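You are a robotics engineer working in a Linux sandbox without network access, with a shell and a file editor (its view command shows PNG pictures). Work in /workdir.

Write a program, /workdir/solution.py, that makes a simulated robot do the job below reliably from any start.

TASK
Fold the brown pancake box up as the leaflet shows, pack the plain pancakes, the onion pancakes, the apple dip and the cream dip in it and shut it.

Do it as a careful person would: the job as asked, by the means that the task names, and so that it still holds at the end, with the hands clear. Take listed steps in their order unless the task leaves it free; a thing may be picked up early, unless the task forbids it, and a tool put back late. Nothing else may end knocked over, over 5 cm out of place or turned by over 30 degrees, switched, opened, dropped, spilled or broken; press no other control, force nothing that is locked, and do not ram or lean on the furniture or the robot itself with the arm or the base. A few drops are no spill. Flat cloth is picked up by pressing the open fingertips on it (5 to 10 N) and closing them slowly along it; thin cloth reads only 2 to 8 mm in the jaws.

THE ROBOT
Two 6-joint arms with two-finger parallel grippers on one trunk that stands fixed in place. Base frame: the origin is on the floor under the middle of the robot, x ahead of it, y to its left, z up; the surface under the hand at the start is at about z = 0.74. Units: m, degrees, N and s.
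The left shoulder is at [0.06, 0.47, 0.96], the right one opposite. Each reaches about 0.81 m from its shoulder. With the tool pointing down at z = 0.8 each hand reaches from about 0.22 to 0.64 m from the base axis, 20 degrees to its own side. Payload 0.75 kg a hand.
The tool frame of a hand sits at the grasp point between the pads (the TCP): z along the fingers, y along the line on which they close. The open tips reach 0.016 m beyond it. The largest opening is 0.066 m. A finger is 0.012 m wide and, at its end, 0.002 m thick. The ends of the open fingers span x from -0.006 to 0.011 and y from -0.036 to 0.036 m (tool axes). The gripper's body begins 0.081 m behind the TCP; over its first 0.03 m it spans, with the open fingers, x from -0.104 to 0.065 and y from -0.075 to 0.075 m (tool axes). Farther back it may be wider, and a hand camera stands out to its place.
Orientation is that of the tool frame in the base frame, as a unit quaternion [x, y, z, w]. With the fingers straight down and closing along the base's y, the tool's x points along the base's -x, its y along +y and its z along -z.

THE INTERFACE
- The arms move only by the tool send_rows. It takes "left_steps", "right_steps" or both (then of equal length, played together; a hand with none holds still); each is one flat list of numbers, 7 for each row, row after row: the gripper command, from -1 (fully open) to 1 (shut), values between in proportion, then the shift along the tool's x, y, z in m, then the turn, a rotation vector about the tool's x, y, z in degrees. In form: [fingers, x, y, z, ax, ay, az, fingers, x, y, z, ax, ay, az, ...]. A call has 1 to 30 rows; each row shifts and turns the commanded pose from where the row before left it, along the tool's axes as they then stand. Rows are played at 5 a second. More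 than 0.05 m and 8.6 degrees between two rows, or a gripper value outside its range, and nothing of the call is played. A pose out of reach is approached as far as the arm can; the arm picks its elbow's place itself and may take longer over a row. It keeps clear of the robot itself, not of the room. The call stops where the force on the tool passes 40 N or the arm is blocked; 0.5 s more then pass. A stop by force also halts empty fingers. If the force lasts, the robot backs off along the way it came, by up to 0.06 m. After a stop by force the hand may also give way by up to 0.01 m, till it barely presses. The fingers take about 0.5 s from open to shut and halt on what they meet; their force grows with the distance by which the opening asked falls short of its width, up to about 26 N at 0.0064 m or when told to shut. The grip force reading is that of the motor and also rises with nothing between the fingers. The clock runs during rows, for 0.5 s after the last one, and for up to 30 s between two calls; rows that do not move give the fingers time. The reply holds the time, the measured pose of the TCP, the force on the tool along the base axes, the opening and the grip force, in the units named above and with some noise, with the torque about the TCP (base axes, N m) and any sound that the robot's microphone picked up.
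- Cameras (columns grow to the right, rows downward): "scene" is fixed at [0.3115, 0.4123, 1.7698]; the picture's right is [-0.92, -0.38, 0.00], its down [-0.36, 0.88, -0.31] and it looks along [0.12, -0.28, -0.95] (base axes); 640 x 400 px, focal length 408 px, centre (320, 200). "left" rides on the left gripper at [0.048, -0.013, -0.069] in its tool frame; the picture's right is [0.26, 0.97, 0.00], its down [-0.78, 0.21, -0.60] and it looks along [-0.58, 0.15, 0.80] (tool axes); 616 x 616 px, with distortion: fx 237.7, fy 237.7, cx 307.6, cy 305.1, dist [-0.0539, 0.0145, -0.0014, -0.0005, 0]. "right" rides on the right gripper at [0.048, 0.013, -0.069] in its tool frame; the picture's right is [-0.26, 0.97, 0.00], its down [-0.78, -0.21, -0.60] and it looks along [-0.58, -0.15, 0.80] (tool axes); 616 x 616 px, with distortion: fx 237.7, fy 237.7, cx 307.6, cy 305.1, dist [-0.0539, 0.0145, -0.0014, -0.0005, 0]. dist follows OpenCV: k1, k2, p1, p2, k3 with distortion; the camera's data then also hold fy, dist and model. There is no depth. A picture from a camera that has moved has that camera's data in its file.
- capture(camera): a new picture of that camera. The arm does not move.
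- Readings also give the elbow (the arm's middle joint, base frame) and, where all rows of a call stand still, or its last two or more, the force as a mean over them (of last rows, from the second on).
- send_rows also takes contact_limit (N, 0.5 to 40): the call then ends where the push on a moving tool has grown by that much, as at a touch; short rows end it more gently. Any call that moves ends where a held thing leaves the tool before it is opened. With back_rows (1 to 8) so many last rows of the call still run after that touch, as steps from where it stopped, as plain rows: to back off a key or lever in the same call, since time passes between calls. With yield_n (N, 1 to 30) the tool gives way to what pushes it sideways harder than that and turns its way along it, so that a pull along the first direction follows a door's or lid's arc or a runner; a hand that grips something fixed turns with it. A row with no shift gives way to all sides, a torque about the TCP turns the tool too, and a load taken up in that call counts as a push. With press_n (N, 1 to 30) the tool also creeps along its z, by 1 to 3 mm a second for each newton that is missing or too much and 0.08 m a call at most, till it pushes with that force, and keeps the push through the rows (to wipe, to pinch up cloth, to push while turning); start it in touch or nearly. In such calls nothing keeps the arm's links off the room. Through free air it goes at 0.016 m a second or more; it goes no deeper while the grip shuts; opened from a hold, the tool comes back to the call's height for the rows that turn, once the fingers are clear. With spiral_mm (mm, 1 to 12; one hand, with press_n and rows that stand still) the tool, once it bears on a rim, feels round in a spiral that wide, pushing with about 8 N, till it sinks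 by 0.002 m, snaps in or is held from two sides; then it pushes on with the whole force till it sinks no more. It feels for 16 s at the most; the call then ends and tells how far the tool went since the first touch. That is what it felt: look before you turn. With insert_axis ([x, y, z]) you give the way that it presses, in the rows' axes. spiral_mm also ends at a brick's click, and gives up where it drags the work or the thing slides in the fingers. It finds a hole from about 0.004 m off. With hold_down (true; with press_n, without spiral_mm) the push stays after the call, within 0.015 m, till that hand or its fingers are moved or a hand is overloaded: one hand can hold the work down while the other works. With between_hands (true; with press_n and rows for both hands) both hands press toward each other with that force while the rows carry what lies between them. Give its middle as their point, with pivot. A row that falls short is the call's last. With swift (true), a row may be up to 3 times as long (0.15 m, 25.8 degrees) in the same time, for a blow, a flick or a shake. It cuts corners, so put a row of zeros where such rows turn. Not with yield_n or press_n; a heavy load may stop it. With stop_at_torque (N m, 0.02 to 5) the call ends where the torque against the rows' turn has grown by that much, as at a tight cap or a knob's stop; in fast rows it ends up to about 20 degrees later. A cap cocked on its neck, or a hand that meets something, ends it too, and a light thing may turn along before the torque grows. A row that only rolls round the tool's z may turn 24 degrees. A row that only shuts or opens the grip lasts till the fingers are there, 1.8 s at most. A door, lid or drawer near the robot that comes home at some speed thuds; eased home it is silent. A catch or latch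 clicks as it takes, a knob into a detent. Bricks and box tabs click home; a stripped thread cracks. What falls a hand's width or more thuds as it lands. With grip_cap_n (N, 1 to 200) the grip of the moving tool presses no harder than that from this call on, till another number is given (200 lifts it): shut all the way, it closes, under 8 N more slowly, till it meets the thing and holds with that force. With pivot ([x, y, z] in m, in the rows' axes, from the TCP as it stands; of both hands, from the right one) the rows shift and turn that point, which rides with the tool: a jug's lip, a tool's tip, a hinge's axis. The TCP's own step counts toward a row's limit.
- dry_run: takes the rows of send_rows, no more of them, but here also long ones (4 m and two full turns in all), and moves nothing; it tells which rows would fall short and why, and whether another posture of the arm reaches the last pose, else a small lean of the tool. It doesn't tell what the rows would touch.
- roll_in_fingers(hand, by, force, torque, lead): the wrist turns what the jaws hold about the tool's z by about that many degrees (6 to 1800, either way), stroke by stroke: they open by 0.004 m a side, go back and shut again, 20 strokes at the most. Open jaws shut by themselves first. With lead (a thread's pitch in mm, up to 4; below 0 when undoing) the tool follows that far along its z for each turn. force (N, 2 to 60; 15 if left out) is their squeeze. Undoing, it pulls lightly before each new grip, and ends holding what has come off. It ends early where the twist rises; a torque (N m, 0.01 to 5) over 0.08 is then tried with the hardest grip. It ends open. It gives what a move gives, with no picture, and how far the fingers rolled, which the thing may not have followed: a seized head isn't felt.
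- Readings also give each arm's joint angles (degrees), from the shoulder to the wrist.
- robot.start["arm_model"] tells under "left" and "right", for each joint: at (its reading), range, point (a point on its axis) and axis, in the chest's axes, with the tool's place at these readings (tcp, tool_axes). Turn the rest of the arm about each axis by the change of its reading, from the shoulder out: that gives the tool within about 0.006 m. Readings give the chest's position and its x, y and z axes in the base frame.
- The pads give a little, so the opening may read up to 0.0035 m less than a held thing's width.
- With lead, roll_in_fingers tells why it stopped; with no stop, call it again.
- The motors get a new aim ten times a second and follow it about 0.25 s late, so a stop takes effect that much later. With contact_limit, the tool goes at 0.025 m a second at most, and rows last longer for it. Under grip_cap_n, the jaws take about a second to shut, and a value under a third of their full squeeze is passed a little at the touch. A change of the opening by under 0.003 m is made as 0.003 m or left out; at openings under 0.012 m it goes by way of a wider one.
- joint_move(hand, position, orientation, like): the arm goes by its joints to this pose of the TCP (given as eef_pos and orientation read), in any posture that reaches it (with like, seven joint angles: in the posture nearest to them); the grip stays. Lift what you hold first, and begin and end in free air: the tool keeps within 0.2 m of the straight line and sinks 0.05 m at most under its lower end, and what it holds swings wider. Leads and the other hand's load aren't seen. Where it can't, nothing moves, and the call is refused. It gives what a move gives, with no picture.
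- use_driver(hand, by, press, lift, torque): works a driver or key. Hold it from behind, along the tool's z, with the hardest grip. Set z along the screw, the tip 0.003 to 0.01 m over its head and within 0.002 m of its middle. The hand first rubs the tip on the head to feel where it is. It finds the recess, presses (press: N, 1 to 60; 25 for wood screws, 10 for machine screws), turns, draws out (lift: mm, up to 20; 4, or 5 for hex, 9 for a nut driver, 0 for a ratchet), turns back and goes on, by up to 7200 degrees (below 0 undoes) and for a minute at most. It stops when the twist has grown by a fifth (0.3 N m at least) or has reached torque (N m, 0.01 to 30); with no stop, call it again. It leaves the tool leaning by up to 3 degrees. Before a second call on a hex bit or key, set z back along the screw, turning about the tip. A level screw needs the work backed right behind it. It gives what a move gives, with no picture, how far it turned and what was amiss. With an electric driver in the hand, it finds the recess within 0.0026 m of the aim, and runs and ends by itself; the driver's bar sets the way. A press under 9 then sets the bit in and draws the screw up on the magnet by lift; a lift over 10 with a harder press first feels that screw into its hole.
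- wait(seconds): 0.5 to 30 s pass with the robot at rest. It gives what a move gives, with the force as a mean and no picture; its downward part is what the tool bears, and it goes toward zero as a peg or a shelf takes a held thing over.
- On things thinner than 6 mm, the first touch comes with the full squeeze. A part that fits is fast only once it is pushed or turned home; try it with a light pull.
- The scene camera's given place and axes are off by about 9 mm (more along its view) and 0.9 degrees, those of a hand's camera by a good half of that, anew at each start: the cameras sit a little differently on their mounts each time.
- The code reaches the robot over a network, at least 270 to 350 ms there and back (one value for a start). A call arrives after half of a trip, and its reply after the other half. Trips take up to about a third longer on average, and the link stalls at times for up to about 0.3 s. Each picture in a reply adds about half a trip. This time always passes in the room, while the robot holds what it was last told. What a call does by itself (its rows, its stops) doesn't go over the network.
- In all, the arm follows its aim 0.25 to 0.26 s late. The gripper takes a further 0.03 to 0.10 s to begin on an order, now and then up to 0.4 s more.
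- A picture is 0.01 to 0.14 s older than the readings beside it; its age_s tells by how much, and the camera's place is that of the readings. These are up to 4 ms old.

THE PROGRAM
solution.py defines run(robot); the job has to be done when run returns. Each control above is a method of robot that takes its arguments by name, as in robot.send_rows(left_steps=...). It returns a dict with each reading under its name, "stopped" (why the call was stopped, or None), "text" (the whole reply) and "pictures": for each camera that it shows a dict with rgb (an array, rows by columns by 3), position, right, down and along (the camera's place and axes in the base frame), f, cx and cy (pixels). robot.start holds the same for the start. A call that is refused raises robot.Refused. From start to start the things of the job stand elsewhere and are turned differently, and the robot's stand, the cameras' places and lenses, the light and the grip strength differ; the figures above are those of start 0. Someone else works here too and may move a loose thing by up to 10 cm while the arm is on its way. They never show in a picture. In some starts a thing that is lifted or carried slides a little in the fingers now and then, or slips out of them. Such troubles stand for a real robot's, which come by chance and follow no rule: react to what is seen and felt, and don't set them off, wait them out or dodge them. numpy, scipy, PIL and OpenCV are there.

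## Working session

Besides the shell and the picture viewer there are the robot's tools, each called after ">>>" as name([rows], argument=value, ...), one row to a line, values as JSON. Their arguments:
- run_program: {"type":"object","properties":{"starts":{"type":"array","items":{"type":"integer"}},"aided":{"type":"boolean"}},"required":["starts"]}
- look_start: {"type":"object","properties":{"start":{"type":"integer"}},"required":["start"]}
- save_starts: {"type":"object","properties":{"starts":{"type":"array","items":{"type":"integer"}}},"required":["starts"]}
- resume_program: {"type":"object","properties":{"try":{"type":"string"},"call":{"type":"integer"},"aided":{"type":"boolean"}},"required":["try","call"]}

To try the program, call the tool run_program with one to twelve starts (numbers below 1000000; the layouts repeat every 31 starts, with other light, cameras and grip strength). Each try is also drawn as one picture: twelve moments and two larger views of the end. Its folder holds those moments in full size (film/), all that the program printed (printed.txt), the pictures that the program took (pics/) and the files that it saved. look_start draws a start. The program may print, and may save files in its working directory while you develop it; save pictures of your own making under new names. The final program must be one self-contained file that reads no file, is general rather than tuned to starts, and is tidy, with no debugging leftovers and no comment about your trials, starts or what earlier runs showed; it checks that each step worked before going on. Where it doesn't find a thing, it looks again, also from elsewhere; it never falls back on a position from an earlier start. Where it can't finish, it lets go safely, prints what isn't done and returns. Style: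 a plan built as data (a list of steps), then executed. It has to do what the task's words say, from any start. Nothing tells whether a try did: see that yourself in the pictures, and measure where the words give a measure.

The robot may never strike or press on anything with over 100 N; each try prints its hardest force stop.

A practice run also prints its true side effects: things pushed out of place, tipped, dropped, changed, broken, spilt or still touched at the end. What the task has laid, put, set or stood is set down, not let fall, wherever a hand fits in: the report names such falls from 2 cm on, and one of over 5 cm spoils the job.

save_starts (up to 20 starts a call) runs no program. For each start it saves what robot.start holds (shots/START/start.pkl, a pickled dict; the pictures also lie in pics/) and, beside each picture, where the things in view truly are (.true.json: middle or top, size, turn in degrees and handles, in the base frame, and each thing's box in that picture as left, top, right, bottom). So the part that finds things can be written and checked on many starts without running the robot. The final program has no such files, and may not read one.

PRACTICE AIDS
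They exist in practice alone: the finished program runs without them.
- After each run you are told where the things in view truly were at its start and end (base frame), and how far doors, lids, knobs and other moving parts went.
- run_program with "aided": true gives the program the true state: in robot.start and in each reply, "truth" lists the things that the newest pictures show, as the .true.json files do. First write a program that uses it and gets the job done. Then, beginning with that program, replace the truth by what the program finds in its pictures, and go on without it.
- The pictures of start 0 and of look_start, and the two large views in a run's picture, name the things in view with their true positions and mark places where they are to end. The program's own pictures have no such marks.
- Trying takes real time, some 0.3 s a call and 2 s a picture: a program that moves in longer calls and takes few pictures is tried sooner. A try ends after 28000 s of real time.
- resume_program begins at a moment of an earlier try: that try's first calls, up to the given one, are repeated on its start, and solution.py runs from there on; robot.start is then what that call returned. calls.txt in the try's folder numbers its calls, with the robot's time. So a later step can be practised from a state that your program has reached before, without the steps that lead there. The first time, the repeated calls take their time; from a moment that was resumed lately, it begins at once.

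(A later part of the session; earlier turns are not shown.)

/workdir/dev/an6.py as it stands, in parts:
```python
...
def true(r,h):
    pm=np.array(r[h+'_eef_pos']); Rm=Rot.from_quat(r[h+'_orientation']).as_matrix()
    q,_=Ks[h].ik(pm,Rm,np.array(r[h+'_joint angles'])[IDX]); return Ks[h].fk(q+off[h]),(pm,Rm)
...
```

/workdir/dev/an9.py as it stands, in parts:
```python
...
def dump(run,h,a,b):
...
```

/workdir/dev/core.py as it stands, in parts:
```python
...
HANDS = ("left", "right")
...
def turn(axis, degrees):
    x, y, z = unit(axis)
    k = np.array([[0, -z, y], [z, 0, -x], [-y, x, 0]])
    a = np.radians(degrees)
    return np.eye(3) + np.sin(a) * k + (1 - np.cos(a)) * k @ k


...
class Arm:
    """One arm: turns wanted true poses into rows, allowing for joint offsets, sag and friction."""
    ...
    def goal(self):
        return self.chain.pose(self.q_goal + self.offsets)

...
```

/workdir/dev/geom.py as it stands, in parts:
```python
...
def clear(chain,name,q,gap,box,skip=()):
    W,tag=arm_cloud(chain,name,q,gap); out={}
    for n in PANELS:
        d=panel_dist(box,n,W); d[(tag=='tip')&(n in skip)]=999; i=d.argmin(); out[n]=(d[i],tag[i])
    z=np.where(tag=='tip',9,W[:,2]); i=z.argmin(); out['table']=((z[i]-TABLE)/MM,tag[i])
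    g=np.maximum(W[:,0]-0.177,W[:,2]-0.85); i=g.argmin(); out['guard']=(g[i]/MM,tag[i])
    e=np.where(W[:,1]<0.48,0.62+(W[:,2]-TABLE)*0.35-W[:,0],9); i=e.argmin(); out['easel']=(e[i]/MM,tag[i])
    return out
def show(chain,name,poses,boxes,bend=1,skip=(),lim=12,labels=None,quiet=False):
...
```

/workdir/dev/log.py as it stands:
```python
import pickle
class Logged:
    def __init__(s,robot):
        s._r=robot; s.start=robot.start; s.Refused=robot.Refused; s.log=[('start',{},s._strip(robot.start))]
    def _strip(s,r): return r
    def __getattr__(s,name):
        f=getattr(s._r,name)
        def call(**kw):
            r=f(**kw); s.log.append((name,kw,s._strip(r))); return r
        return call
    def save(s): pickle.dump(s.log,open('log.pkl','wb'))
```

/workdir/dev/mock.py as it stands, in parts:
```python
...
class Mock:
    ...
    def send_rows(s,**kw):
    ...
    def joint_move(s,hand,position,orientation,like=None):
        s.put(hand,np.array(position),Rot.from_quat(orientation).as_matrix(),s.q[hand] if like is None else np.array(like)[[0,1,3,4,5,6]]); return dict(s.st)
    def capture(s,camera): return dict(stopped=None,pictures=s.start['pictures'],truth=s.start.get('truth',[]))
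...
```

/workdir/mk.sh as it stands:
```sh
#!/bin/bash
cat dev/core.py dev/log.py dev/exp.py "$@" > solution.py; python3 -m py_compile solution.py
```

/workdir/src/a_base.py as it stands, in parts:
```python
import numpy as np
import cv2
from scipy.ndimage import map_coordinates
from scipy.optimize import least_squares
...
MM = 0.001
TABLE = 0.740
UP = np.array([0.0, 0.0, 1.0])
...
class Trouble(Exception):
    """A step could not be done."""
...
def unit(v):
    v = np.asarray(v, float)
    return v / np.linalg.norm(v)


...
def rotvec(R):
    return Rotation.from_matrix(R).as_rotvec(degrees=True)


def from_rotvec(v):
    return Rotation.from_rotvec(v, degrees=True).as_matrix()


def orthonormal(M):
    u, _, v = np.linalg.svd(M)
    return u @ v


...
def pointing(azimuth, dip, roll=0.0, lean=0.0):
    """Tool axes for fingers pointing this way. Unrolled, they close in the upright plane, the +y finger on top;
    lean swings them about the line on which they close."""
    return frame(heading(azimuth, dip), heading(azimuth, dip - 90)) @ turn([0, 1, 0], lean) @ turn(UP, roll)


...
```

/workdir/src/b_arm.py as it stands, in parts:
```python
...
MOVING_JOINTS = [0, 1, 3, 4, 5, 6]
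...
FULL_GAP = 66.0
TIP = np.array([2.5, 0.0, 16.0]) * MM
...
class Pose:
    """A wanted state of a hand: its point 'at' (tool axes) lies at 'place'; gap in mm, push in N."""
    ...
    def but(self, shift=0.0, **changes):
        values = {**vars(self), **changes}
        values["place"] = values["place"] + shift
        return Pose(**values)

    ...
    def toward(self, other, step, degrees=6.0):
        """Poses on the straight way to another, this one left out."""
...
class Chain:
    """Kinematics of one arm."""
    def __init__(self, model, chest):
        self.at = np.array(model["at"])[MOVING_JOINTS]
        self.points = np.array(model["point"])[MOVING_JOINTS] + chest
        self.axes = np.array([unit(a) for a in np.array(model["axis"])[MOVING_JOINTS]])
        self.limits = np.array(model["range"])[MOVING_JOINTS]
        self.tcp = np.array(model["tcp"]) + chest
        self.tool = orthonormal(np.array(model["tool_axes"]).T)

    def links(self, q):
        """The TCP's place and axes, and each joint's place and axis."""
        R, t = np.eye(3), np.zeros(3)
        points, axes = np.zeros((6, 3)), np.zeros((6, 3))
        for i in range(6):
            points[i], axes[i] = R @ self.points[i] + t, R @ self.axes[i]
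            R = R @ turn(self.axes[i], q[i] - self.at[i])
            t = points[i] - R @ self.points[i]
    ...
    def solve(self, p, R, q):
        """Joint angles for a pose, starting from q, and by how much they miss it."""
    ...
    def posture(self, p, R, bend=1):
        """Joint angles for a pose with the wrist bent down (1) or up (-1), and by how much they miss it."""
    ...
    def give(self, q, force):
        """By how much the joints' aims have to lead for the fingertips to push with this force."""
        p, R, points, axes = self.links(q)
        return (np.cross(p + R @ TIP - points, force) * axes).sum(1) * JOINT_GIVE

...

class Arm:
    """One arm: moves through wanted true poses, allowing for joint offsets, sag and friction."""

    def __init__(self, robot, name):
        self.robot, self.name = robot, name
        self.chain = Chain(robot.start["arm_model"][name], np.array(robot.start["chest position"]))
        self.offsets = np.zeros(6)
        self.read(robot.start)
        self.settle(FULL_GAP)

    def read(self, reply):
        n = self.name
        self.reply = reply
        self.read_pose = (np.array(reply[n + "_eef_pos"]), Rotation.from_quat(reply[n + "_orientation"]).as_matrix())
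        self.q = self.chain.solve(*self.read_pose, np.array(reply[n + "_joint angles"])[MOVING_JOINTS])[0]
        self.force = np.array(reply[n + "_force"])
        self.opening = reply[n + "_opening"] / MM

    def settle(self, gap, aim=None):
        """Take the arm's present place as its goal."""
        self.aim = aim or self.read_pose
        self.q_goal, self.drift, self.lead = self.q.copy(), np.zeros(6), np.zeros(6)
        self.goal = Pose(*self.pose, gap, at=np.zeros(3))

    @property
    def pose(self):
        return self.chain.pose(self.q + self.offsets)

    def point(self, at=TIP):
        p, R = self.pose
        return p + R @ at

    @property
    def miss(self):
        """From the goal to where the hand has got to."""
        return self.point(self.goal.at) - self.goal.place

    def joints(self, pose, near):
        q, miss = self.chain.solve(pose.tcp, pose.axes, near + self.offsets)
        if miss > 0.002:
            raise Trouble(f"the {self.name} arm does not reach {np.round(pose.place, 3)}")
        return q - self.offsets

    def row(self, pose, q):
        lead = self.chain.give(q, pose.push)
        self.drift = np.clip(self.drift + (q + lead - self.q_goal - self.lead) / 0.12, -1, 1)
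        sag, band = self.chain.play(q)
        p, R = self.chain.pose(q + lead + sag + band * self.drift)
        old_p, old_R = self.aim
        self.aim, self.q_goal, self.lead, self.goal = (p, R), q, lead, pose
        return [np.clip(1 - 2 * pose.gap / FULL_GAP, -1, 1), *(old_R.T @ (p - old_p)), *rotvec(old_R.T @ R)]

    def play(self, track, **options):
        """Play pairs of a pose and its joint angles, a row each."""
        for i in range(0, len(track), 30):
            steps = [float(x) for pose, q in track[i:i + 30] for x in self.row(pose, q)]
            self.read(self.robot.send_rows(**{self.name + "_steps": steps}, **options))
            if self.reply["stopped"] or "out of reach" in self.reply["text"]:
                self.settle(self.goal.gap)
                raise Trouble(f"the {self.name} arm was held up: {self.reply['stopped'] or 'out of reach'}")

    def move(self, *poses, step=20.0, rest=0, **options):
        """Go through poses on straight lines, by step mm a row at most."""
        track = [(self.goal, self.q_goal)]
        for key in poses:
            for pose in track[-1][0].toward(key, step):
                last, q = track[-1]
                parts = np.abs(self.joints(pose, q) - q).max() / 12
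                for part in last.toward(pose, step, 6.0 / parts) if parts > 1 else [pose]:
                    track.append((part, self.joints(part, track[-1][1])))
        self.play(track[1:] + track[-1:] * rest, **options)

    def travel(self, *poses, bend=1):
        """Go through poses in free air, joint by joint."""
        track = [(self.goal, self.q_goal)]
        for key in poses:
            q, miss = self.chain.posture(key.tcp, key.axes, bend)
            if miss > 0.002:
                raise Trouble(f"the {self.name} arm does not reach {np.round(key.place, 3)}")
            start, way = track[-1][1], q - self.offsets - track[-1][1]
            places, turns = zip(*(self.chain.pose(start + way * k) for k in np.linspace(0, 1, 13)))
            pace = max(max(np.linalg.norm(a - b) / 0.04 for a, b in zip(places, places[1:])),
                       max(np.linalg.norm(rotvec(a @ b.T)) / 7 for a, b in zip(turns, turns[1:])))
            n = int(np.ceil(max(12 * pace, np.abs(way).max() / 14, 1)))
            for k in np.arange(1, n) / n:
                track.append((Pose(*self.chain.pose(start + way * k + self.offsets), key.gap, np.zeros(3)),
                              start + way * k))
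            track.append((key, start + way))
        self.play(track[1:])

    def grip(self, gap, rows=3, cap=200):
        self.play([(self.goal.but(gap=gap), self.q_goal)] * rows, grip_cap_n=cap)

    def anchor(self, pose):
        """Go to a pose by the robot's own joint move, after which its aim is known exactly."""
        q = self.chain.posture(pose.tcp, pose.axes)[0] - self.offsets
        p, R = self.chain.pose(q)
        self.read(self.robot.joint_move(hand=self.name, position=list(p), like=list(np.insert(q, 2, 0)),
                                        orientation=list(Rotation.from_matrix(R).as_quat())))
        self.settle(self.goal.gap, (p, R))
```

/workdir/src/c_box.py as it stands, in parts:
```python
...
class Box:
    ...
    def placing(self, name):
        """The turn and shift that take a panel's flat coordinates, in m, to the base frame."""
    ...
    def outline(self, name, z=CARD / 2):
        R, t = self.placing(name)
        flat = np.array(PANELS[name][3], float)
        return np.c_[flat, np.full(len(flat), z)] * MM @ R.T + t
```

View /workdir/start0/pics/000_scene.png

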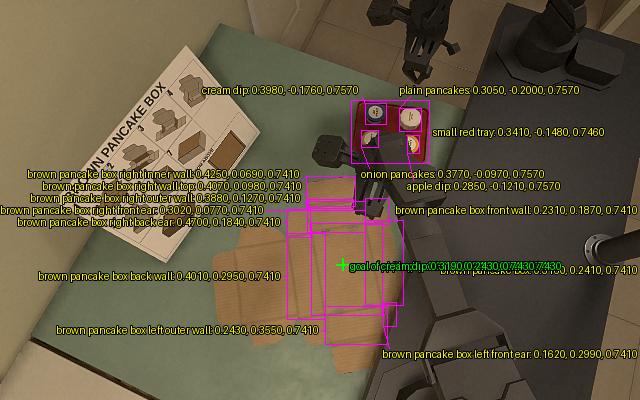

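```bash
cd /workdir && python3 - <<'E'
import re
s=open('src/b_arm.py').read()
s=s.replace('''        self.tool = orthonormal(np.array(model["tool_axes"]).T)

''','''        self.tool = orthonormal(np.array(model["tool_axes"]).T)

    def corrected(self, offsets, shift):
        """The same arm with its joints truly so many degrees beyond their readings and its foot shifted."""
        other = copy.copy(self)
        other.at, other.points, other.tcp = self.at - offsets, self.points + shift, self.tcp + shift
        return other

''')
a=s.index('class Arm:')
s=s[:a]+'''class Arm:
    """One arm: moves through wanted true poses, allowing for joint offsets, sag and friction."""

    def __init__(self, robot, name):
        self.robot, self.name = robot, name
        self.told = self.chain = Chain(robot.start["arm_model"][name], np.array(robot.start["chest position"]))
        self.read(robot.start)
        self.settle(FULL_GAP)
        (p, R), (place, axes) = self.read_pose, camera_pose(robot.start["pictures"][name])
        self.told_mount = self.mount = (R.T @ (place - p), R.T @ axes)

    def read(self, reply):
        n = self.name
        self.text = reply["text"]
        self.read_pose = (np.array(reply[n + "_eef_pos"]), Rotation.from_quat(reply[n + "_orientation"]).as_matrix())
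        self.q = self.told.solve(*self.read_pose, np.array(reply[n + "_joint angles"])[MOVING_JOINTS])[0]
        self.force = np.array(reply[n + "_force"])
        self.opening = reply[n + "_opening"] / MM

    def settle(self, gap, aim=None):
        """Take the arm's present place as its goal."""
        self.aim = aim or self.read_pose
        self.q_goal, self.drift, self.lead = self.q.copy(), np.zeros(6), np.zeros(6)
        self.goal = Pose(*self.pose, gap, at=np.zeros(3))

    @property
    def pose(self):
        return self.chain.pose(self.q)

    def point(self, at=TIP):
        p, R = self.pose
        return p + R @ at

    @property
    def miss(self):
        """From the goal to where the hand has got to."""
        return self.point(self.goal.at) - self.goal.place

    def look(self):
        picture = self.robot.capture(camera=self.name)["pictures"][self.name]
        place, axes = camera_pose(picture)
        R = axes @ self.told_mount[1].T
        view = View(picture, self.told.solve(place - R @ self.told_mount[0], R, self.q)[0])
        return view.carried(self.chain, self.mount)

    def reached(self, pose, solution):
        if solution[1] > 0.002:
            raise Trouble(f"the {self.name} arm does not reach {np.round(pose.place, 3)}")
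        return solution[0]

    def joints(self, pose, near):
        return self.reached(pose, self.chain.solve(pose.tcp, pose.axes, near))

    def row(self, pose, q):
        lead = self.told.give(q, pose.push)
        self.drift = np.clip(self.drift + (q + lead - self.q_goal - self.lead) / 0.12, -1, 1)
        sag, band = self.told.play(q)
        p, R = self.told.pose(q + lead + sag + band * self.drift)
        old_p, old_R = self.aim
        self.aim, self.q_goal, self.lead, self.goal = (p, R), q, lead, pose
        return [np.clip(1 - 2 * pose.gap / FULL_GAP, -1, 1), *(old_R.T @ (p - old_p)), *rotvec(old_R.T @ R)]

    def play(self, track, **options):
        """Play pairs of a pose and its joint angles, a row each."""
        for i in range(0, len(track), 30):
            steps = [float(x) for pose, q in track[i:i + 30] for x in self.row(pose, q)]
            reply = self.robot.send_rows(**{self.name + "_steps": steps}, **options)
            self.read(reply)
            if reply["stopped"] or "out of reach" in reply["text"]:
                self.settle(self.goal.gap)
                raise Trouble(f"the {self.name} arm was held up: {reply['stopped'] or 'out of reach'}")

    def move(self, *poses, step=20.0, rest=0, **options):
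        """Go through poses on straight lines, by step mm a row at most."""
        track = [(self.goal, self.q_goal)]
        for key in poses:
            for pose in track[-1][0].toward(key, step):
                last, q = track[-1]
                parts = np.abs(self.joints(pose, q) - q).max() / 12
                for part in last.toward(pose, step, 6.0 / parts) if parts > 1 else [pose]:
                    track.append((part, self.joints(part, track[-1][1])))
        self.play(track[1:] + track[-1:] * rest, **options)

    def travel(self, *poses, bend=1, rest=0):
        """Go through poses in free air, joint by joint."""
        track = [(self.goal, self.q_goal)]
        for key in poses:
            start = track[-1][1]
            way = self.reached(key, self.chain.posture(key.tcp, key.axes, bend)) - start
            places, turns = zip(*(self.chain.pose(start + way * k) for k in np.linspace(0, 1, 13)))
            pace = max(max(np.linalg.norm(a - b) / 0.04 for a, b in zip(places, places[1:])),
                       max(np.linalg.norm(rotvec(a @ b.T)) / 7 for a, b in zip(turns, turns[1:])))
            n = int(np.ceil(max(12 * pace, np.abs(way).max() / 14, 1)))
            for k in np.arange(1, n) / n:
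                track.append((Pose(*self.chain.pose(start + way * k), key.gap, np.zeros(3)), start + way * k))
            track.append((key, start + way))
        self.play(track[1:] + track[-1:] * rest)

    def grip(self, gap, rows=3, cap=200):
        self.play([(self.goal.but(gap=gap), self.q_goal)] * rows, grip_cap_n=cap)

    def anchor(self, pose):
        """Go to a pose by the robot's own joint move, after which its aim is known exactly."""
        q = self.reached(pose, self.chain.posture(pose.tcp, pose.axes))
        p, R = self.told.pose(q)
        self.read(self.robot.joint_move(hand=self.name, position=list(p), like=list(np.insert(q, 2, 0)),
                                        orientation=list(Rotation.from_matrix(R).as_quat())))
        self.settle(self.goal.gap, (p, R))


'''
open('src/b_arm.py','w').write(s)
s=open('src/a_base.py').read()
s=s.replace("import numpy as np\nimport cv2\n","import copy\n\nimport cv2\nimport numpy as np\n")
open('src/a_base.py','w').write(s)
E
cat > src/d_see.py <<'E'
# ---------------------------------------------------------------- seeing

def camera_pose(picture):
    axes = orthonormal(np.column_stack([picture["right"], picture["down"], picture["along"]]))
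    return np.array(picture["position"], float), axes


class View:
    """A picture with its camera; q holds the joint angles of the arm that carries it."""

    def __init__(self, picture, q=None):
        self.q = q
        self.place, self.axes = camera_pose(picture)
        self.focal = np.array([picture["f"], picture.get("fy", picture["f"])])
        self.centre = np.array([picture["cx"], picture["cy"]])
        self.lens = np.array(picture.get("dist", np.zeros(5)), float)
        self.rgb = cv2.GaussianBlur(picture["rgb"].astype(np.float32), (0, 0), 0.7)
        self.light = self.rgb.mean(2)
        self.redness = (self.rgb[..., 0] - self.rgb[..., 1]) / (3 * self.light + 10)

    def carried(self, chain, mount):
        p, R = chain.pose(self.q)
        self.place, self.axes = p + R @ mount[0], R @ mount[1]
        return self

    def project(self, points):
        local = (np.asarray(points) - self.place) @ self.axes
        x, y = np.moveaxis(local[..., :2] / np.maximum(local[..., 2:], 1e-3), -1, 0)
        k1, k2, p1, p2, k3 = self.lens
        r2 = np.minimum(x * x + y * y, 4.0)
        radial = 1 + r2 * (k1 + r2 * (k2 + r2 * k3))
        u, v = x * radial + 2 * p1 * x * y + p2 * (r2 + 2 * x * x), y * radial + p1 * (r2 + 2 * y * y) + 2 * p2 * x * y
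        return np.clip(np.stack([u, v], -1) * self.focal + self.centre, -1e5, 1e5)

    def sample(self, image, pixels, outside=np.nan):
        return map_coordinates(image, [pixels[..., 1], pixels[..., 0]], order=1, cval=outside)


def edge_samples(name, spacing=5.0):
    """Points along a panel's outline, with the outward normal at each (flat coordinates, mm)."""
    corners = np.array(PANELS[name][3], float)
    following = np.roll(corners, -1, 0)
    sense = np.sign((corners[:, 0] * following[:, 1] - corners[:, 1] * following[:, 0]).sum())
    points, normals = [], []
    for a, b in zip(corners, following):
        n = int(np.linalg.norm(b - a) / spacing)
        for k in range(n):
            points.append([*(a + (b - a) * (k + 0.5) / n), CARD / 2])
            normals.append([*(sense * unit(b - a)[::-1] * [1, -1]), 0])
    return np.array(points), np.array(normals)


SAMPLES = {name: edge_samples(name) for name in PANELS}


def silhouette(view, box):
    """The box's outline as it should show: panel names, flat points (m), pixels and outward directions."""
    covered = np.zeros(view.light.shape, np.uint8)
    found = []
    for name, (points, normals) in SAMPLES.items():
        R, t = box.placing(name)
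        world = points * MM @ R.T + t
        ahead = (world - view.place) @ view.axes[:, 2] > 0.02
        if not ahead.any():
            continue
        points, normals, world = points[ahead], normals[ahead], world[ahead]
        pixels = view.project(world)
        cv2.fillPoly(covered, [np.round(pixels).astype(np.int32)], 1)
        along = view.project(world + np.cross(UP, normals) * MM @ R.T) - pixels
        out = along[:, ::-1] * [1, -1] / (np.linalg.norm(along, axis=1, keepdims=True) + 1e-9)
        out *= np.sign(((view.project(world + normals * MM @ R.T) - pixels) * out).sum(1))[:, None]
        face = np.sign(((view.project(world + R[:, 2] * MM) - pixels) * out).sum(1))
        flat = (points + np.outer(face, UP) * CARD / 2) * MM
        found.append((np.full(len(flat), name), flat, view.project(flat @ R.T + t), out))
    names, flat, pixels, out = (np.concatenate(part) for part in zip(*found))
    free = np.all([view.sample(covered, pixels + out * d, 1) == 0 for d in (2.5, 6)], 0)
    return names[free], flat[free], pixels[free], out[free]


class Edges:
    """Where brown card gives way to the green table, near the outline that a box should have."""

    def __init__(self, view, box, reach):
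        names, flat, pixels, out = silhouette(view, box)
        offsets = np.arange(-reach - 4, reach + 4.1, 0.5)
        lines = pixels[:, None] + out[:, None] * offsets[:, None]
        red, light = view.sample(view.redness, lines), view.sample(view.light, lines, 0)
        inner, outer = (red[:, :-16] + red[:, 3:-13]) / 2, (red[:, 13:-3] + red[:, 16:]) / 2
        before, after, middle = red[:, 8:-8], red[:, 9:-7], (inner + outer) / 2
        lit = np.minimum(light[:, :-16], light[:, 16:]) > 45
        step = lit & (inner - outer > 0.06) & (inner - outer < 0.19) & (before > middle) & (after <= middle)
        distance = np.where(step, offsets[8:-8] + 0.5 * (before - middle) / np.where(step, before - after, 1), np.inf)
        nearest = distance[np.arange(len(distance)), np.abs(distance).argmin(1)] if len(distance) else np.zeros(0)
        hit = np.isfinite(nearest)
        self.view, self.expected = view, names
        self.names, self.flat, self.out = names[hit], flat[hit], out[hit]
        self.pixels = pixels[hit] + self.out * nearest[hit, None]
        self.groups = {name: self.names == name for name in set(self.names)}

    def misfit(self, box):
        world = np.zeros_like(self.flat)
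        for name, group in self.groups.items():
            R, t = box.placing(name)
            world[group] = self.flat[group] @ R.T + t
        return ((self.view.project(world) - self.pixels) * self.out).sum(1)


def fit_outline(views, model, spread, reaches):
    """Fit values, each about as large as its spread, for which model(values) gives the box that the views show."""
    spread = np.array(spread, float)
    x = np.zeros(len(spread))
    for reach in reaches:
        box = model(x * spread)
        edges = [Edges(view, box, reach) for view in views]
        width = max(reach / 6, 0.7)

        def residuals(x):
            box = model(x * spread)
            r = np.concatenate([e.misfit(box) for e in edges]) / width
            return np.r_[0.5 * np.sign(r) * np.sqrt(np.log1p(r * r)), x]

        result = least_squares(residuals, x, method="lm", max_nfev=12 * (len(x) + 1), xtol=1e-3, ftol=1e-4)
        x = result.x
    box = model(x * spread)
    good = np.concatenate([e.names[np.abs(e.misfit(box)) < 1.5] for e in edges])
    doubt = np.sqrt(np.diag(np.linalg.inv(result.jac.T @ result.jac))) * spread
    return x * spread, doubt, good


def find_blank(view):
    """A rough place of the flat blank, and the share of its outline that shows there."""
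    cell, corner, half = 0.004, np.array([-0.25, -0.55]), 90
    grid = np.stack(np.meshgrid(*[np.arange(n) * cell + c for n, c in zip((330, 390), corner)], indexing="ij"), -1)
    pixels = view.project(np.dstack([grid, np.full(grid.shape[:2], TABLE)]))
    red, light = view.sample(view.redness, pixels, 0), view.sample(view.light, pixels, 0)
    work = (np.abs(grid - [0.42, 0.2]) < [0.2, 0.42]).all(2)
    lit = light > 0.6 * np.percentile(light[work], 70)
    level = np.percentile(red[work & lit], 15)
    kind = (lit * np.select([red < level + 0.06, red < level + 0.21], [-1.0, 1.0])).astype(np.float32)
    best = (-np.inf, None)
    for yaw in range(-180, 180, 2):
        shape = np.zeros((2 * half + 1, 2 * half + 1), np.uint8)
        for name in PANELS:
            corners = Box(0, 0, yaw).outline(name)[:, 1::-1] / cell + half
            cv2.fillPoly(shape, [np.round(corners).astype(np.int32)], 1)
        ring = np.ones((7, 7), np.uint8)
        band = 2.0 * shape - cv2.erode(shape, ring) - cv2.dilate(shape, ring)
        score = cv2.matchTemplate(kind, band.astype(np.float32), cv2.TM_CCORR) / np.abs(band).sum()
        i = np.unravel_index(score.argmax(), score.shape)
        if score[i] > best[0]:
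            best = (score[i], Box(*(corner + (np.array(i) + half) * cell), yaw))
    return best[1], best[0]


def calibrate(arm, views, box, box_known):
    """Fit the arm's joint offsets, its foot and its camera's mount to pictures of the flat blank."""
    def model(x):
        arm.chain = arm.told.corrected(x[:6], x[6:9] * MM)
        arm.mount = (arm.told_mount[0] + x[9:12] * MM, from_rotvec(x[12:15]) @ arm.told_mount[1])
        for view in views:
            view.carried(arm.chain, arm.mount)
        return box.but(x=box.x + x[15] * MM, y=box.y + x[16] * MM, yaw=box.yaw + x[17])

    foot, blank = ([6, 6, 4], [0.01] * 3) if box_known else ([0.01, 0.01, 4], [15, 15, 2])
    spread = [0.7, 0.7, 0.7, 3, 3, 3, *foot, 4, 4, 4, 0.5, 0.5, 0.5, *blank]
    x, doubt, good = fit_outline(views, model, spread, (45, 35, 25, 15, 8, 4, 3))
    return model(x), x, doubt, good


E
cat > dev/t_blank.py <<'E'
import glob,pickle,json,time,warnings
for f in sorted(glob.glob('/workdir/src/[a-d]_*.py')): exec(open(f).read())
np.set_printoptions(precision=2,suppress=True,linewidth=200)
for n in range(20):
    st=pickle.load(open(f'/workdir/shots/{n}/start.pkl','rb'))
    T={t['name']:t for t in json.load(open(f'/workdir/shots/{n}/pics/000_scene.true.json'))['things']}; b=T['brown pancake box']
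    t=time.time(); box,sc=find_blank(View(st['pictures']['scene']))
    print(n,'score %.2f err'%sc,np.array([(box.x-b['centre'][0])*1e3,(box.y-b['centre'][1])*1e3,box.yaw-b['yaw']]),'%.1fs'%(time.time()-t),b['centre'][:2],b['yaw'])
E
python3 dev/t_blank.py
```

```text
0 score 0.67 err [-2.  9.  0.] 1.0s [0.316, 0.241] -58.0
1 score 0.55 err [-25.  -5.   0.] 0.9s [0.343, 0.303] -124.0
2 score 0.64 err [ 6. -1. -1.] 0.9s [0.328, 0.255] -89.0
3 score 0.73 err [17. -2.  1.] 0.9s [0.397, 0.256] -79.0
4 score 0.64 err [ 9. -9.  0.] 0.9s [0.337, 0.255] -106.0
5 score 0.69 err [-12.  10.   0.] 0.8s [0.386, 0.268] -78.0
6 score 0.70 err [ 10. -11.   1.] 0.9s [0.304, 0.177] -73.0
7 score 0.63 err [ 9. -0. -1.] 0.9s [0.345, 0.21] -85.0
8 score 0.74 err [-11.  -8.  -1.] 0.9s [0.349, 0.262] -79.0
9 score 0.74 err [ -7. -26.   0.] 0.9s [0.449, 0.344] -56.0
10 score 0.62 err [ 13. -18.  -1.] 0.9s [0.309, 0.284] -107.0
11 score 0.64 err [ 0. -0.  1.] 0.9s [0.35, 0.166] -55.0
12 score 0.80 err [13. -2.  0.] 0.9s [0.397, 0.232] -76.0
13 score 0.62 err [21. 16.  0.] 0.9s [0.341, 0.166] -86.0
14 score 0.77 err [-21.   4.   0.] 0.9s [0.439, 0.222] -56.0
15 score 0.69 err [ 4. -8.  0.] 0.9s [0.382, 0.226] -58.0
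16 score 0.46 err [22. -1.  0.] 0.9s [0.336, 0.235] -92.0
17 score 0.76 err [13. -9.  1.] 0.9s [0.369, 0.235] -69.0
18 score 0.58 err [ 1. 13.  0.] 0.9s [0.329, 0.253] -112.0
19 score 0.57 err [ 10. -12.  -1.] 0.9s [0.376, 0.162] -65.0
```

```bash
cd /workdir && python3 - <<'E'
s=open('src/d_see.py').read()
a=s.index('def calibrate(')
s=s[:a]+'''def calibrate(arm, views, box):
    """Fit the arm's joint offsets, its height and its camera's mount, and the flat blank's place, to pictures."""
    def model(x):
        arm.chain = arm.told.corrected(x[:6], UP * x[6] * MM)
        arm.mount = (arm.told_mount[0] + x[7:10] * MM, from_rotvec(x[10:13]) @ arm.told_mount[1])
        for view in views:
            view.carried(arm.chain, arm.mount)
        return box.but(x=box.x + x[13] * MM, y=box.y + x[14] * MM, yaw=box.yaw + x[15])

    spread = [0.7, 0.7, 0.7, 3, 3, 3, 4, 4, 4, 4, 0.5, 0.5, 0.5, 20, 20, 4]
    x, doubt, good = fit_outline(views, model, spread, (40, 30, 20, 12, 6, 3, 3))
    return model(x), x, doubt, good


'''
open('src/d_see.py','w').write(s)
E
cat > dev/design.py <<'E'
import glob,pickle,warnings,json,time
warnings.filterwarnings('ignore')
for f in sorted(glob.glob('/workdir/src/[a-x]_*.py')): exec(open(f).read())
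exec(open('/workdir/dev/geom.py').read())
np.set_printoptions(precision=3,suppress=True,linewidth=200)
st=pickle.load(open('/workdir/shots/13/start.pkl','rb'))
CH={h:Chain(st['arm_model'][h],np.array(st['chest position'])) for h in HANDS}
def truth(n,cam='scene'): return {t['name']:t for t in json.load(open(f'/workdir/shots/{n}/pics/000_{cam}.true.json'))['things']}
def true_box(n):
    b=truth(n)['brown pancake box']; return Box(*b['centre'][:2],b['yaw'])
STARTS=[true_box(n) for n in range(20)]
E
cat > /tmp/t1.py <<'E'
exec(open('/workdir/dev/design.py').read())
class R_: start=st
arms={h:Arm(R_,h) for h in HANDS}
def ev(h,spec,base):
    out=[]
    for b in STARTS:
        c=base(b); p=Pose([c[0]+spec[0],c[1]+spec[1],TABLE+spec[2]],pointing(*spec[3:]),66)
        q,m=CH[h].posture(p.tcp,p.axes); cl=clear(CH[h],h,q,66,b)
        v=View(st['pictures'][h],q).carried(CH[h],arms[h].mount); n=len(silhouette(v,b)[0])
        out.append((m*1e3,min((q-CH[h].limits[:,0]).min(),(CH[h].limits[:,1]-q).min()),abs(q[4]),q[2],cl['guard'][0],cl['easel'][0],cl['table'][0],n))
    o=np.array(out); print(h,spec,'miss %.0f'%o[:,0].max(),'lim,q5,q3,guard,easel,table,n',o.min(0)[1:].round(0),'q',q.round(0))
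for s in [(-.06,0,.2,0,90,-90),(0.02,-.1,.15,70,90,-90),(0.02,.14,.15,-80,90,-90),(.1,.08,.17,-150,90,-90),(0.03,0,.13,-80,55,90),(0.03,0,.13,30,55,90),(0.08,0.05,.12,-90,50,0),(0,0.05,.12,-90,50,180),(0.0,0.04,.13,-170,70,-90),(0.0,0.04,.13,150,70,90),(0.0,0.04,.13,-120,60,90)]:
    ev('left',s,lambda b:(np.clip(b.x,.36,.42),b.y))
for s in [(0,-.02,.2,90,90,-90),(-.04,-.02,.15,50,90,-90),(.05,-.05,.16,135,90,-90),(0,.1,.15,90,40,90),(0,.1,.18,110,35,90),(0.05,.08,.12,100,40,0),(-0.03,.08,.12,100,40,180),(0.05,.08,.12,100,45,30),(-0.03,.08,.12,100,45,150),(0,.06,.22,20,55,180),(0,.06,.22,20,55,135),(0,.0,.25,100,65,-90)]:
    ev('right',s,lambda b:(0.36,0))
E
python3 /tmp/t1.py
```

```text
left (-0.06, 0, 0.2, 0, 90, -90) miss 0 lim,q5,q3,guard,easel,table,n [ 53.  69.  96. 111. 264. 244. 295.] q [50. 11. 96.  0. 73. 50.]
left (0.02, -0.1, 0.15, 70, 90, -90) miss 0 lim,q5,q3,guard,easel,table,n [ 32.  65.  62. 137. 187. 194. 294.] q [ 50.  38.  62.   0.  80. 120.]
left (0.02, 0.14, 0.15, -80, 90, -90) miss 0 lim,q5,q3,guard,easel,table,n [ 57.  59. 103. 137. 188. 194. 316.] q [ 27.  10. 107.  -0.  62. -53.]
left (0.1, 0.08, 0.17, -150, 90, -90) miss 0 lim,q5,q3,guard,easel,table,n [ 31.  68.  75. 178. 130. 214. 279.] q [  29.   26.   80.   -0.   75. -121.]
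left (0.03, 0, 0.13, -80, 55, 90) miss 0 lim,q5,q3,guard,easel,table,n [ 51.  36. 109. 123. 178. 153. 286.] q [ 30.  16. 113.  47.  37.  95.]
left (0.03, 0, 0.13, 30, 55, 90) miss 0 lim,q5,q3,guard,easel,table,n [ 44.  43.  96.  64. 196. 153. 270.] q [ 57.  26.  96. -40.  63. -72.]
left (0.08, 0.05, 0.12, -90, 50, 0) miss 0 lim,q5,q3,guard,easel,table,n [ 11.  50.  96. 156. 116. 121. 176.] q [ 17.  24. 104.  52.  52. 164.]
left (0, 0.05, 0.12, -90, 50, 180) miss 0 lim,q5,q3,guard,easel,table,n [ 48.  45. 115. 120. 161. 121. 211.] q [ 21.  14. 121.  58.  45. -22.]
left (0.0, 0.04, 0.13, -170, 70, -90) miss 0 lim,q5,q3,guard,easel,table,n [ 13.  76.  84. 154. 179. 165. 142.] q [  33.   27.   87.   14.   80. -141.]
left (0.0, 0.04, 0.13, 150, 70, 90) miss 0 lim,q5,q3,guard,easel,table,n [ 37.  78.  78. 143. 137. 164. 271.] q [39. 32. 79.  3. 88.  8.]
left (0.0, 0.04, 0.13, -120, 60, 90) miss 0 lim,q5,q3,guard,easel,table,n [ 47.  62.  98. 133. 165. 157. 209.] q [ 25.  20. 103.  34.  64.  68.]
right (0, -0.02, 0.2, 90, 90, -90) miss 0 lim,q5,q3,guard,easel,table,n [ 29.  92.  47. 133. 289. 244. 337.] q [ 56.  41.  47.  -0.  92. -34.]
right (-0.04, -0.02, 0.15, 50, 90, -90) miss 0 lim,q5,q3,guard,easel,table,n [ 33.  79.  64.  89. 305. 194. 286.] q [60. 37. 64.  0. 79. 10.]
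right (0.05, -0.05, 0.16, 135, 90, -90) miss 0 lim,q5,q3,guard,easel,table,n [ 27.  86.  52. 161. 228. 204. 303.] q [ 50.  43.  52.  -0.  86. -85.]
right (0, 0.1, 0.15, 90, 40, 90) miss 0 lim,q5,q3,guard,easel,table,n [ 32.  33.  78. 108. 252. 143. 250.] q [ 53.  38.  78.  56.  33. 103.]
right (0, 0.1, 0.18, 110, 35, 90) miss 0 lim,q5,q3,guard,easel,table,n [ 25.  57.  62. 138. 229. 159. 251.] q [48. 45. 62. 59. 57. 91.]
right (0.05, 0.08, 0.12, 100, 40, 0) miss 0 lim,q5,q3,guard,easel,table,n [ 21.  49.  63. 176. 148. 109. 213.] q [45. 49. 63. 56. 49.  4.]
right (-0.03, 0.08, 0.12, 100, 40, 180) miss 5 lim,q5,q3,guard,easel,table,n [  0.  39.  84.  67. 267. 108. 132.] q [ 53.  38.  84.  64.  39. 175.]
right (0.05, 0.08, 0.12, 100, 45, 30) miss 0 lim,q5,q3,guard,easel,table,n [ 20.  51.  60. 180. 152. 112. 218.] q [46. 50. 60. 47. 51. 42.]
right (-0.03, 0.08, 0.12, 100, 45, 150) miss 0 lim,q5,q3,guard,easel,table,n [ 18.  40.  81.  70. 268. 112. 113.] q [ 54.  39.  81.  53.  40. 157.]
right (0, 0.06, 0.22, 20, 55, 180) miss 0 lim,q5,q3,guard,easel,table,n [ 34.  63.  60. 116. 316. 227. 282.] q [ 70.  36.  60. -29.  63. -32.]
right (0, 0.06, 0.22, 20, 55, 135) miss 0 lim,q5,q3,guard,easel,table,n [ 34.  63.  61. 120. 328. 226. 337.] q [ 70.  36.  61. -30.  63. -77.]
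right (0, 0.0, 0.25, 100, 65, -90) miss 0 lim,q5,q3,guard,easel,table,n [ 41.  73.  63. 147. 290. 282. 314.] q [ 50.  29.  63.  20.  73. -53.]
```

```bash
cd /workdir && cat > src/e_job.py <<'E'
# ---------------------------------------------------------------- the job

REST = {"left": Pose([0.30, 0.56, 0.96], pointing(0, 90, -90), FULL_GAP),
        "right": Pose([0.33, -0.25, 0.99], pointing(0, 90, -90), FULL_GAP)}

# Where each hand looks at the flat blank from: shift (m), height (m), azimuth, dip and roll.
LOOKS = {"left": [(-0.06, 0.0, 0.20, 0, 90, -90), (0.02, -0.10, 0.15, 70, 90, -90), (0.03, 0.0, 0.13, 30, 55, 90),
                  (0.10, 0.08, 0.17, -150, 90, -90), (0.02, 0.14, 0.15, -80, 90, -90), (0.0, 0.05, 0.12, -90, 50, 180),
                  (0.03, 0.0, 0.13, -80, 55, 90), (0.0, 0.04, 0.13, 150, 70, 90)],
         "right": [(0.0, -0.02, 0.20, 90, 90, -90), (0.05, -0.05, 0.16, 135, 90, -90), (0.0, 0.06, 0.22, 20, 55, 135),
                   (-0.04, -0.02, 0.15, 50, 90, -90), (0.05, 0.08, 0.12, 100, 40, 0), (0.0, 0.10, 0.15, 90, 40, 90)]}


class Job:
    def __init__(self, robot):
        self.robot = robot
        self.left, self.right = Arm(robot, "left"), Arm(robot, "right")
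        self.box = None

    def scene(self):
        return View(self.robot.capture(camera="scene")["pictures"]["scene"])

    def survey(self, arm, centre):
        """Look at the blank from all sides, to learn the arm's errors and the blank's place as this arm finds it."""
        poses = [Pose([centre[0] + x, centre[1] + y, TABLE + height], pointing(*angles), FULL_GAP)
                 for x, y, height, *angles in LOOKS[arm.name]]
        arm.anchor(poses[0])
        views = []
        for pose in poses:
            arm.travel(pose, rest=2)
            views.append(arm.look())
        rough, share = find_blank(views[0])
        box, x, doubt, good = calibrate(arm, views, rough)
        print(arm.name, "share", share, "x", x, "\n doubt", doubt, len(good), "box", box.x, box.y, box.yaw)
        arm.settle(FULL_GAP, arm.aim)
        return box

    def find_box(self):
        rough, share = find_blank(View(self.robot.start["pictures"]["scene"]))
        self.box = self.survey(self.left, (np.clip(rough.x, 0.36, 0.42), rough.y))
        self.left.travel(REST["left"])
        seen = self.survey(self.right, (0.36, 0.0))
        twist = self.box.yaw - seen.yaw
        foot = self.right.chain.points[0]
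        shift = self.box.at(0, 0) - foot - turn(UP, twist) @ (seen.at(0, 0) - foot)
        self.right.chain = self.right.chain.corrected(np.eye(6)[0] * twist * self.right.chain.axes[0, 2], shift)
        self.right.settle(FULL_GAP, self.right.aim)
        print("twist", twist, "shift", shift * 1e3)
        self.right.travel(REST["right"])


E
cat > dev/harness.py <<'E'
# ======== dev harness
import pickle,base64,zlib,re as _re
np.set_printoptions(precision=2,suppress=True,linewidth=220)
class Logged:
    def __init__(s,robot,base):
        s._r=robot; s.start=robot.start; s.Refused=robot.Refused; s.log=[('start',{},robot.start)]; s.n=base; s.T={}; s.seen=[]; s.clock=robot.start.get('clock',0); s.upd(robot.start)
    def upd(s,r):
        s.clock=r.get('clock',s.clock)
        if 'truth' in r: s.seen=[]
        for t in r.get('truth',[]): n=t['name'].replace('brown pancake box','').strip() or 'box'; s.T[n]=t; s.seen.append(n)
    def __getattr__(s,name):
        f=getattr(s._r,name)
        def call(**kw):
            r=f(**kw); s.n+=1; s.log.append((name,kw,r)); s.upd(r)
            if r.get('stopped'): print(f'#{s.n} STOP',r['stopped'][:200])
            for l in r.get('text','').splitlines():
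                if _re.search('reach|sound|click|heard|thud',l) and name!='capture': print(f'#{s.n} NOTE',l[:200])
            return r
        return call
def plain(o):
    if isinstance(o,Logged): return '@robot'
    if type(o).__name__ in ('Arm','Chain','Pose','Box','Job','Tub'): return {'@':type(o).__name__,**{k:plain(v) for k,v in vars(o).items()}}
    if isinstance(o,dict): return {k:plain(v) for k,v in o.items()}
    if isinstance(o,(list,tuple)): return type(o)(plain(v) for v in o)
    return None if type(o).__name__=='View' else o
def unplain(o,robot):
    if isinstance(o,str) and o=='@robot': return robot
    if isinstance(o,dict) and '@' in o:
        x=object.__new__(globals()[o['@']]); vars(x).update({k:unplain(v,robot) for k,v in o.items() if k!='@'}); return x
    if isinstance(o,dict): return {k:unplain(v,robot) for k,v in o.items()}
    if isinstance(o,(list,tuple)): return type(o)(unplain(v,robot) for v in o)
    return o
MARKS={}; J=None
def mark(name): MARKS[name]=(J.robot.n,plain(J)); print(f'== {name} #{J.robot.n} t={J.robot.clock:.0f}',state())
def true_box():
    b=J.robot.T['box']; return Box(*b['centre'][:2],b['yaw'],{n:tf(n) for n in PANELS})
def tf(n):
    n={'tuck':'tuck flap'}.get(n,n).replace('outer','outer wall').replace('inner','inner wall').replace('rim','wall top').replace('wing','lid wing')
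    return J.robot.T.get(n,{}).get('now',0.0)
def state():
    r=J.robot
    if 'box' not in r.T or J.box is None: return ''
    b=r.T['box']; d=J.box.local([*b['centre'][:2],0])
    return f"d({d[0]:.0f},{d[1]:.0f},{(b['yaw']-J.box.yaw+180)%360-180:.0f}) "+(f"tilt{b['tilt']} " if b['tilt'] else '')+' '.join(f"{''.join(w[0] for w in n.split())}={r.T[n]['now']:.0f}" for n in r.seen if abs(r.T[n].get('now',0))>1.5)
def say(label,arm=None):
    a=arm or J.left; B=J.box.axes; f=lambda v,k=0: '('+','.join(f'{x:.{k}f}' for x in v)+')'
    print(f"#{J.robot.n} {label} {a.name[0]}{f(J.box.local(a.point(a.goal.at)))} e{f(a.miss@B/MM,1)} F{f(a.force@B)} op{a.opening:.1f} |",state())
def run(robot):
    global J
    base,saved=pickle.loads(zlib.decompress(base64.b64decode(STATE))) if STATE else (0,None)
    robot=Logged(robot,base); J=unplain(saved,robot) if saved else Job(robot)
    try: main(J)
    except Trouble as e: print('TROUBLE',e)
    finally: mark('end'); pickle.dump(robot.log,open('log.pkl','wb')); pickle.dump(MARKS,open('marks.pkl','wb'))
E
cat > mk.py <<'E'
#!/usr/bin/env python3
# mk.py exp.py [run mark]
import sys,glob,pickle,base64,zlib,py_compile
src=''.join(open(f).read() for f in sorted(glob.glob('/workdir/src/[a-y]_*.py')))
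state=None
if len(sys.argv)>2:
    d=glob.glob(f'/workdir/runs/{sys.argv[2]}*')[0]; m=pickle.load(open(d+'/marks.pkl','rb'))[sys.argv[3]]
    state=base64.b64encode(zlib.compress(pickle.dumps(m))).decode(); print('resume',d.split('/')[-1],'call',m[0])
open('/workdir/solution.py','w').write(src+f'STATE={state!r}\n'+open('/workdir/dev/harness.py').read()+open(sys.argv[1]).read())
py_compile.compile('/workdir/solution.py',doraise=True)
E
chmod +x mk.py; mkdir -p dev/old; mv dev/an*.py dev/e?.py dev/exp.py dev/core.py dev/log.py dev/kin.py dev/lib0.py mk.sh geo0.py dev/old/ 
mkdir -p ex; cat > ex/cal.py <<'E'
def main(j):
    j.find_box(); mark('found')
E
./mk.py ex/cal.py; cat runs/019_start13/calls.txt | head -5; ls runs/019_start13
```

```text
1 1.5 s joint_move
2 4.1 s send_rows
3 4.4 s capture
4 6.7 s send_rows
5 7.9 s send_rows
calls.txt
film
film.png
log.pkl
pics
printed.txt
solution.py
```

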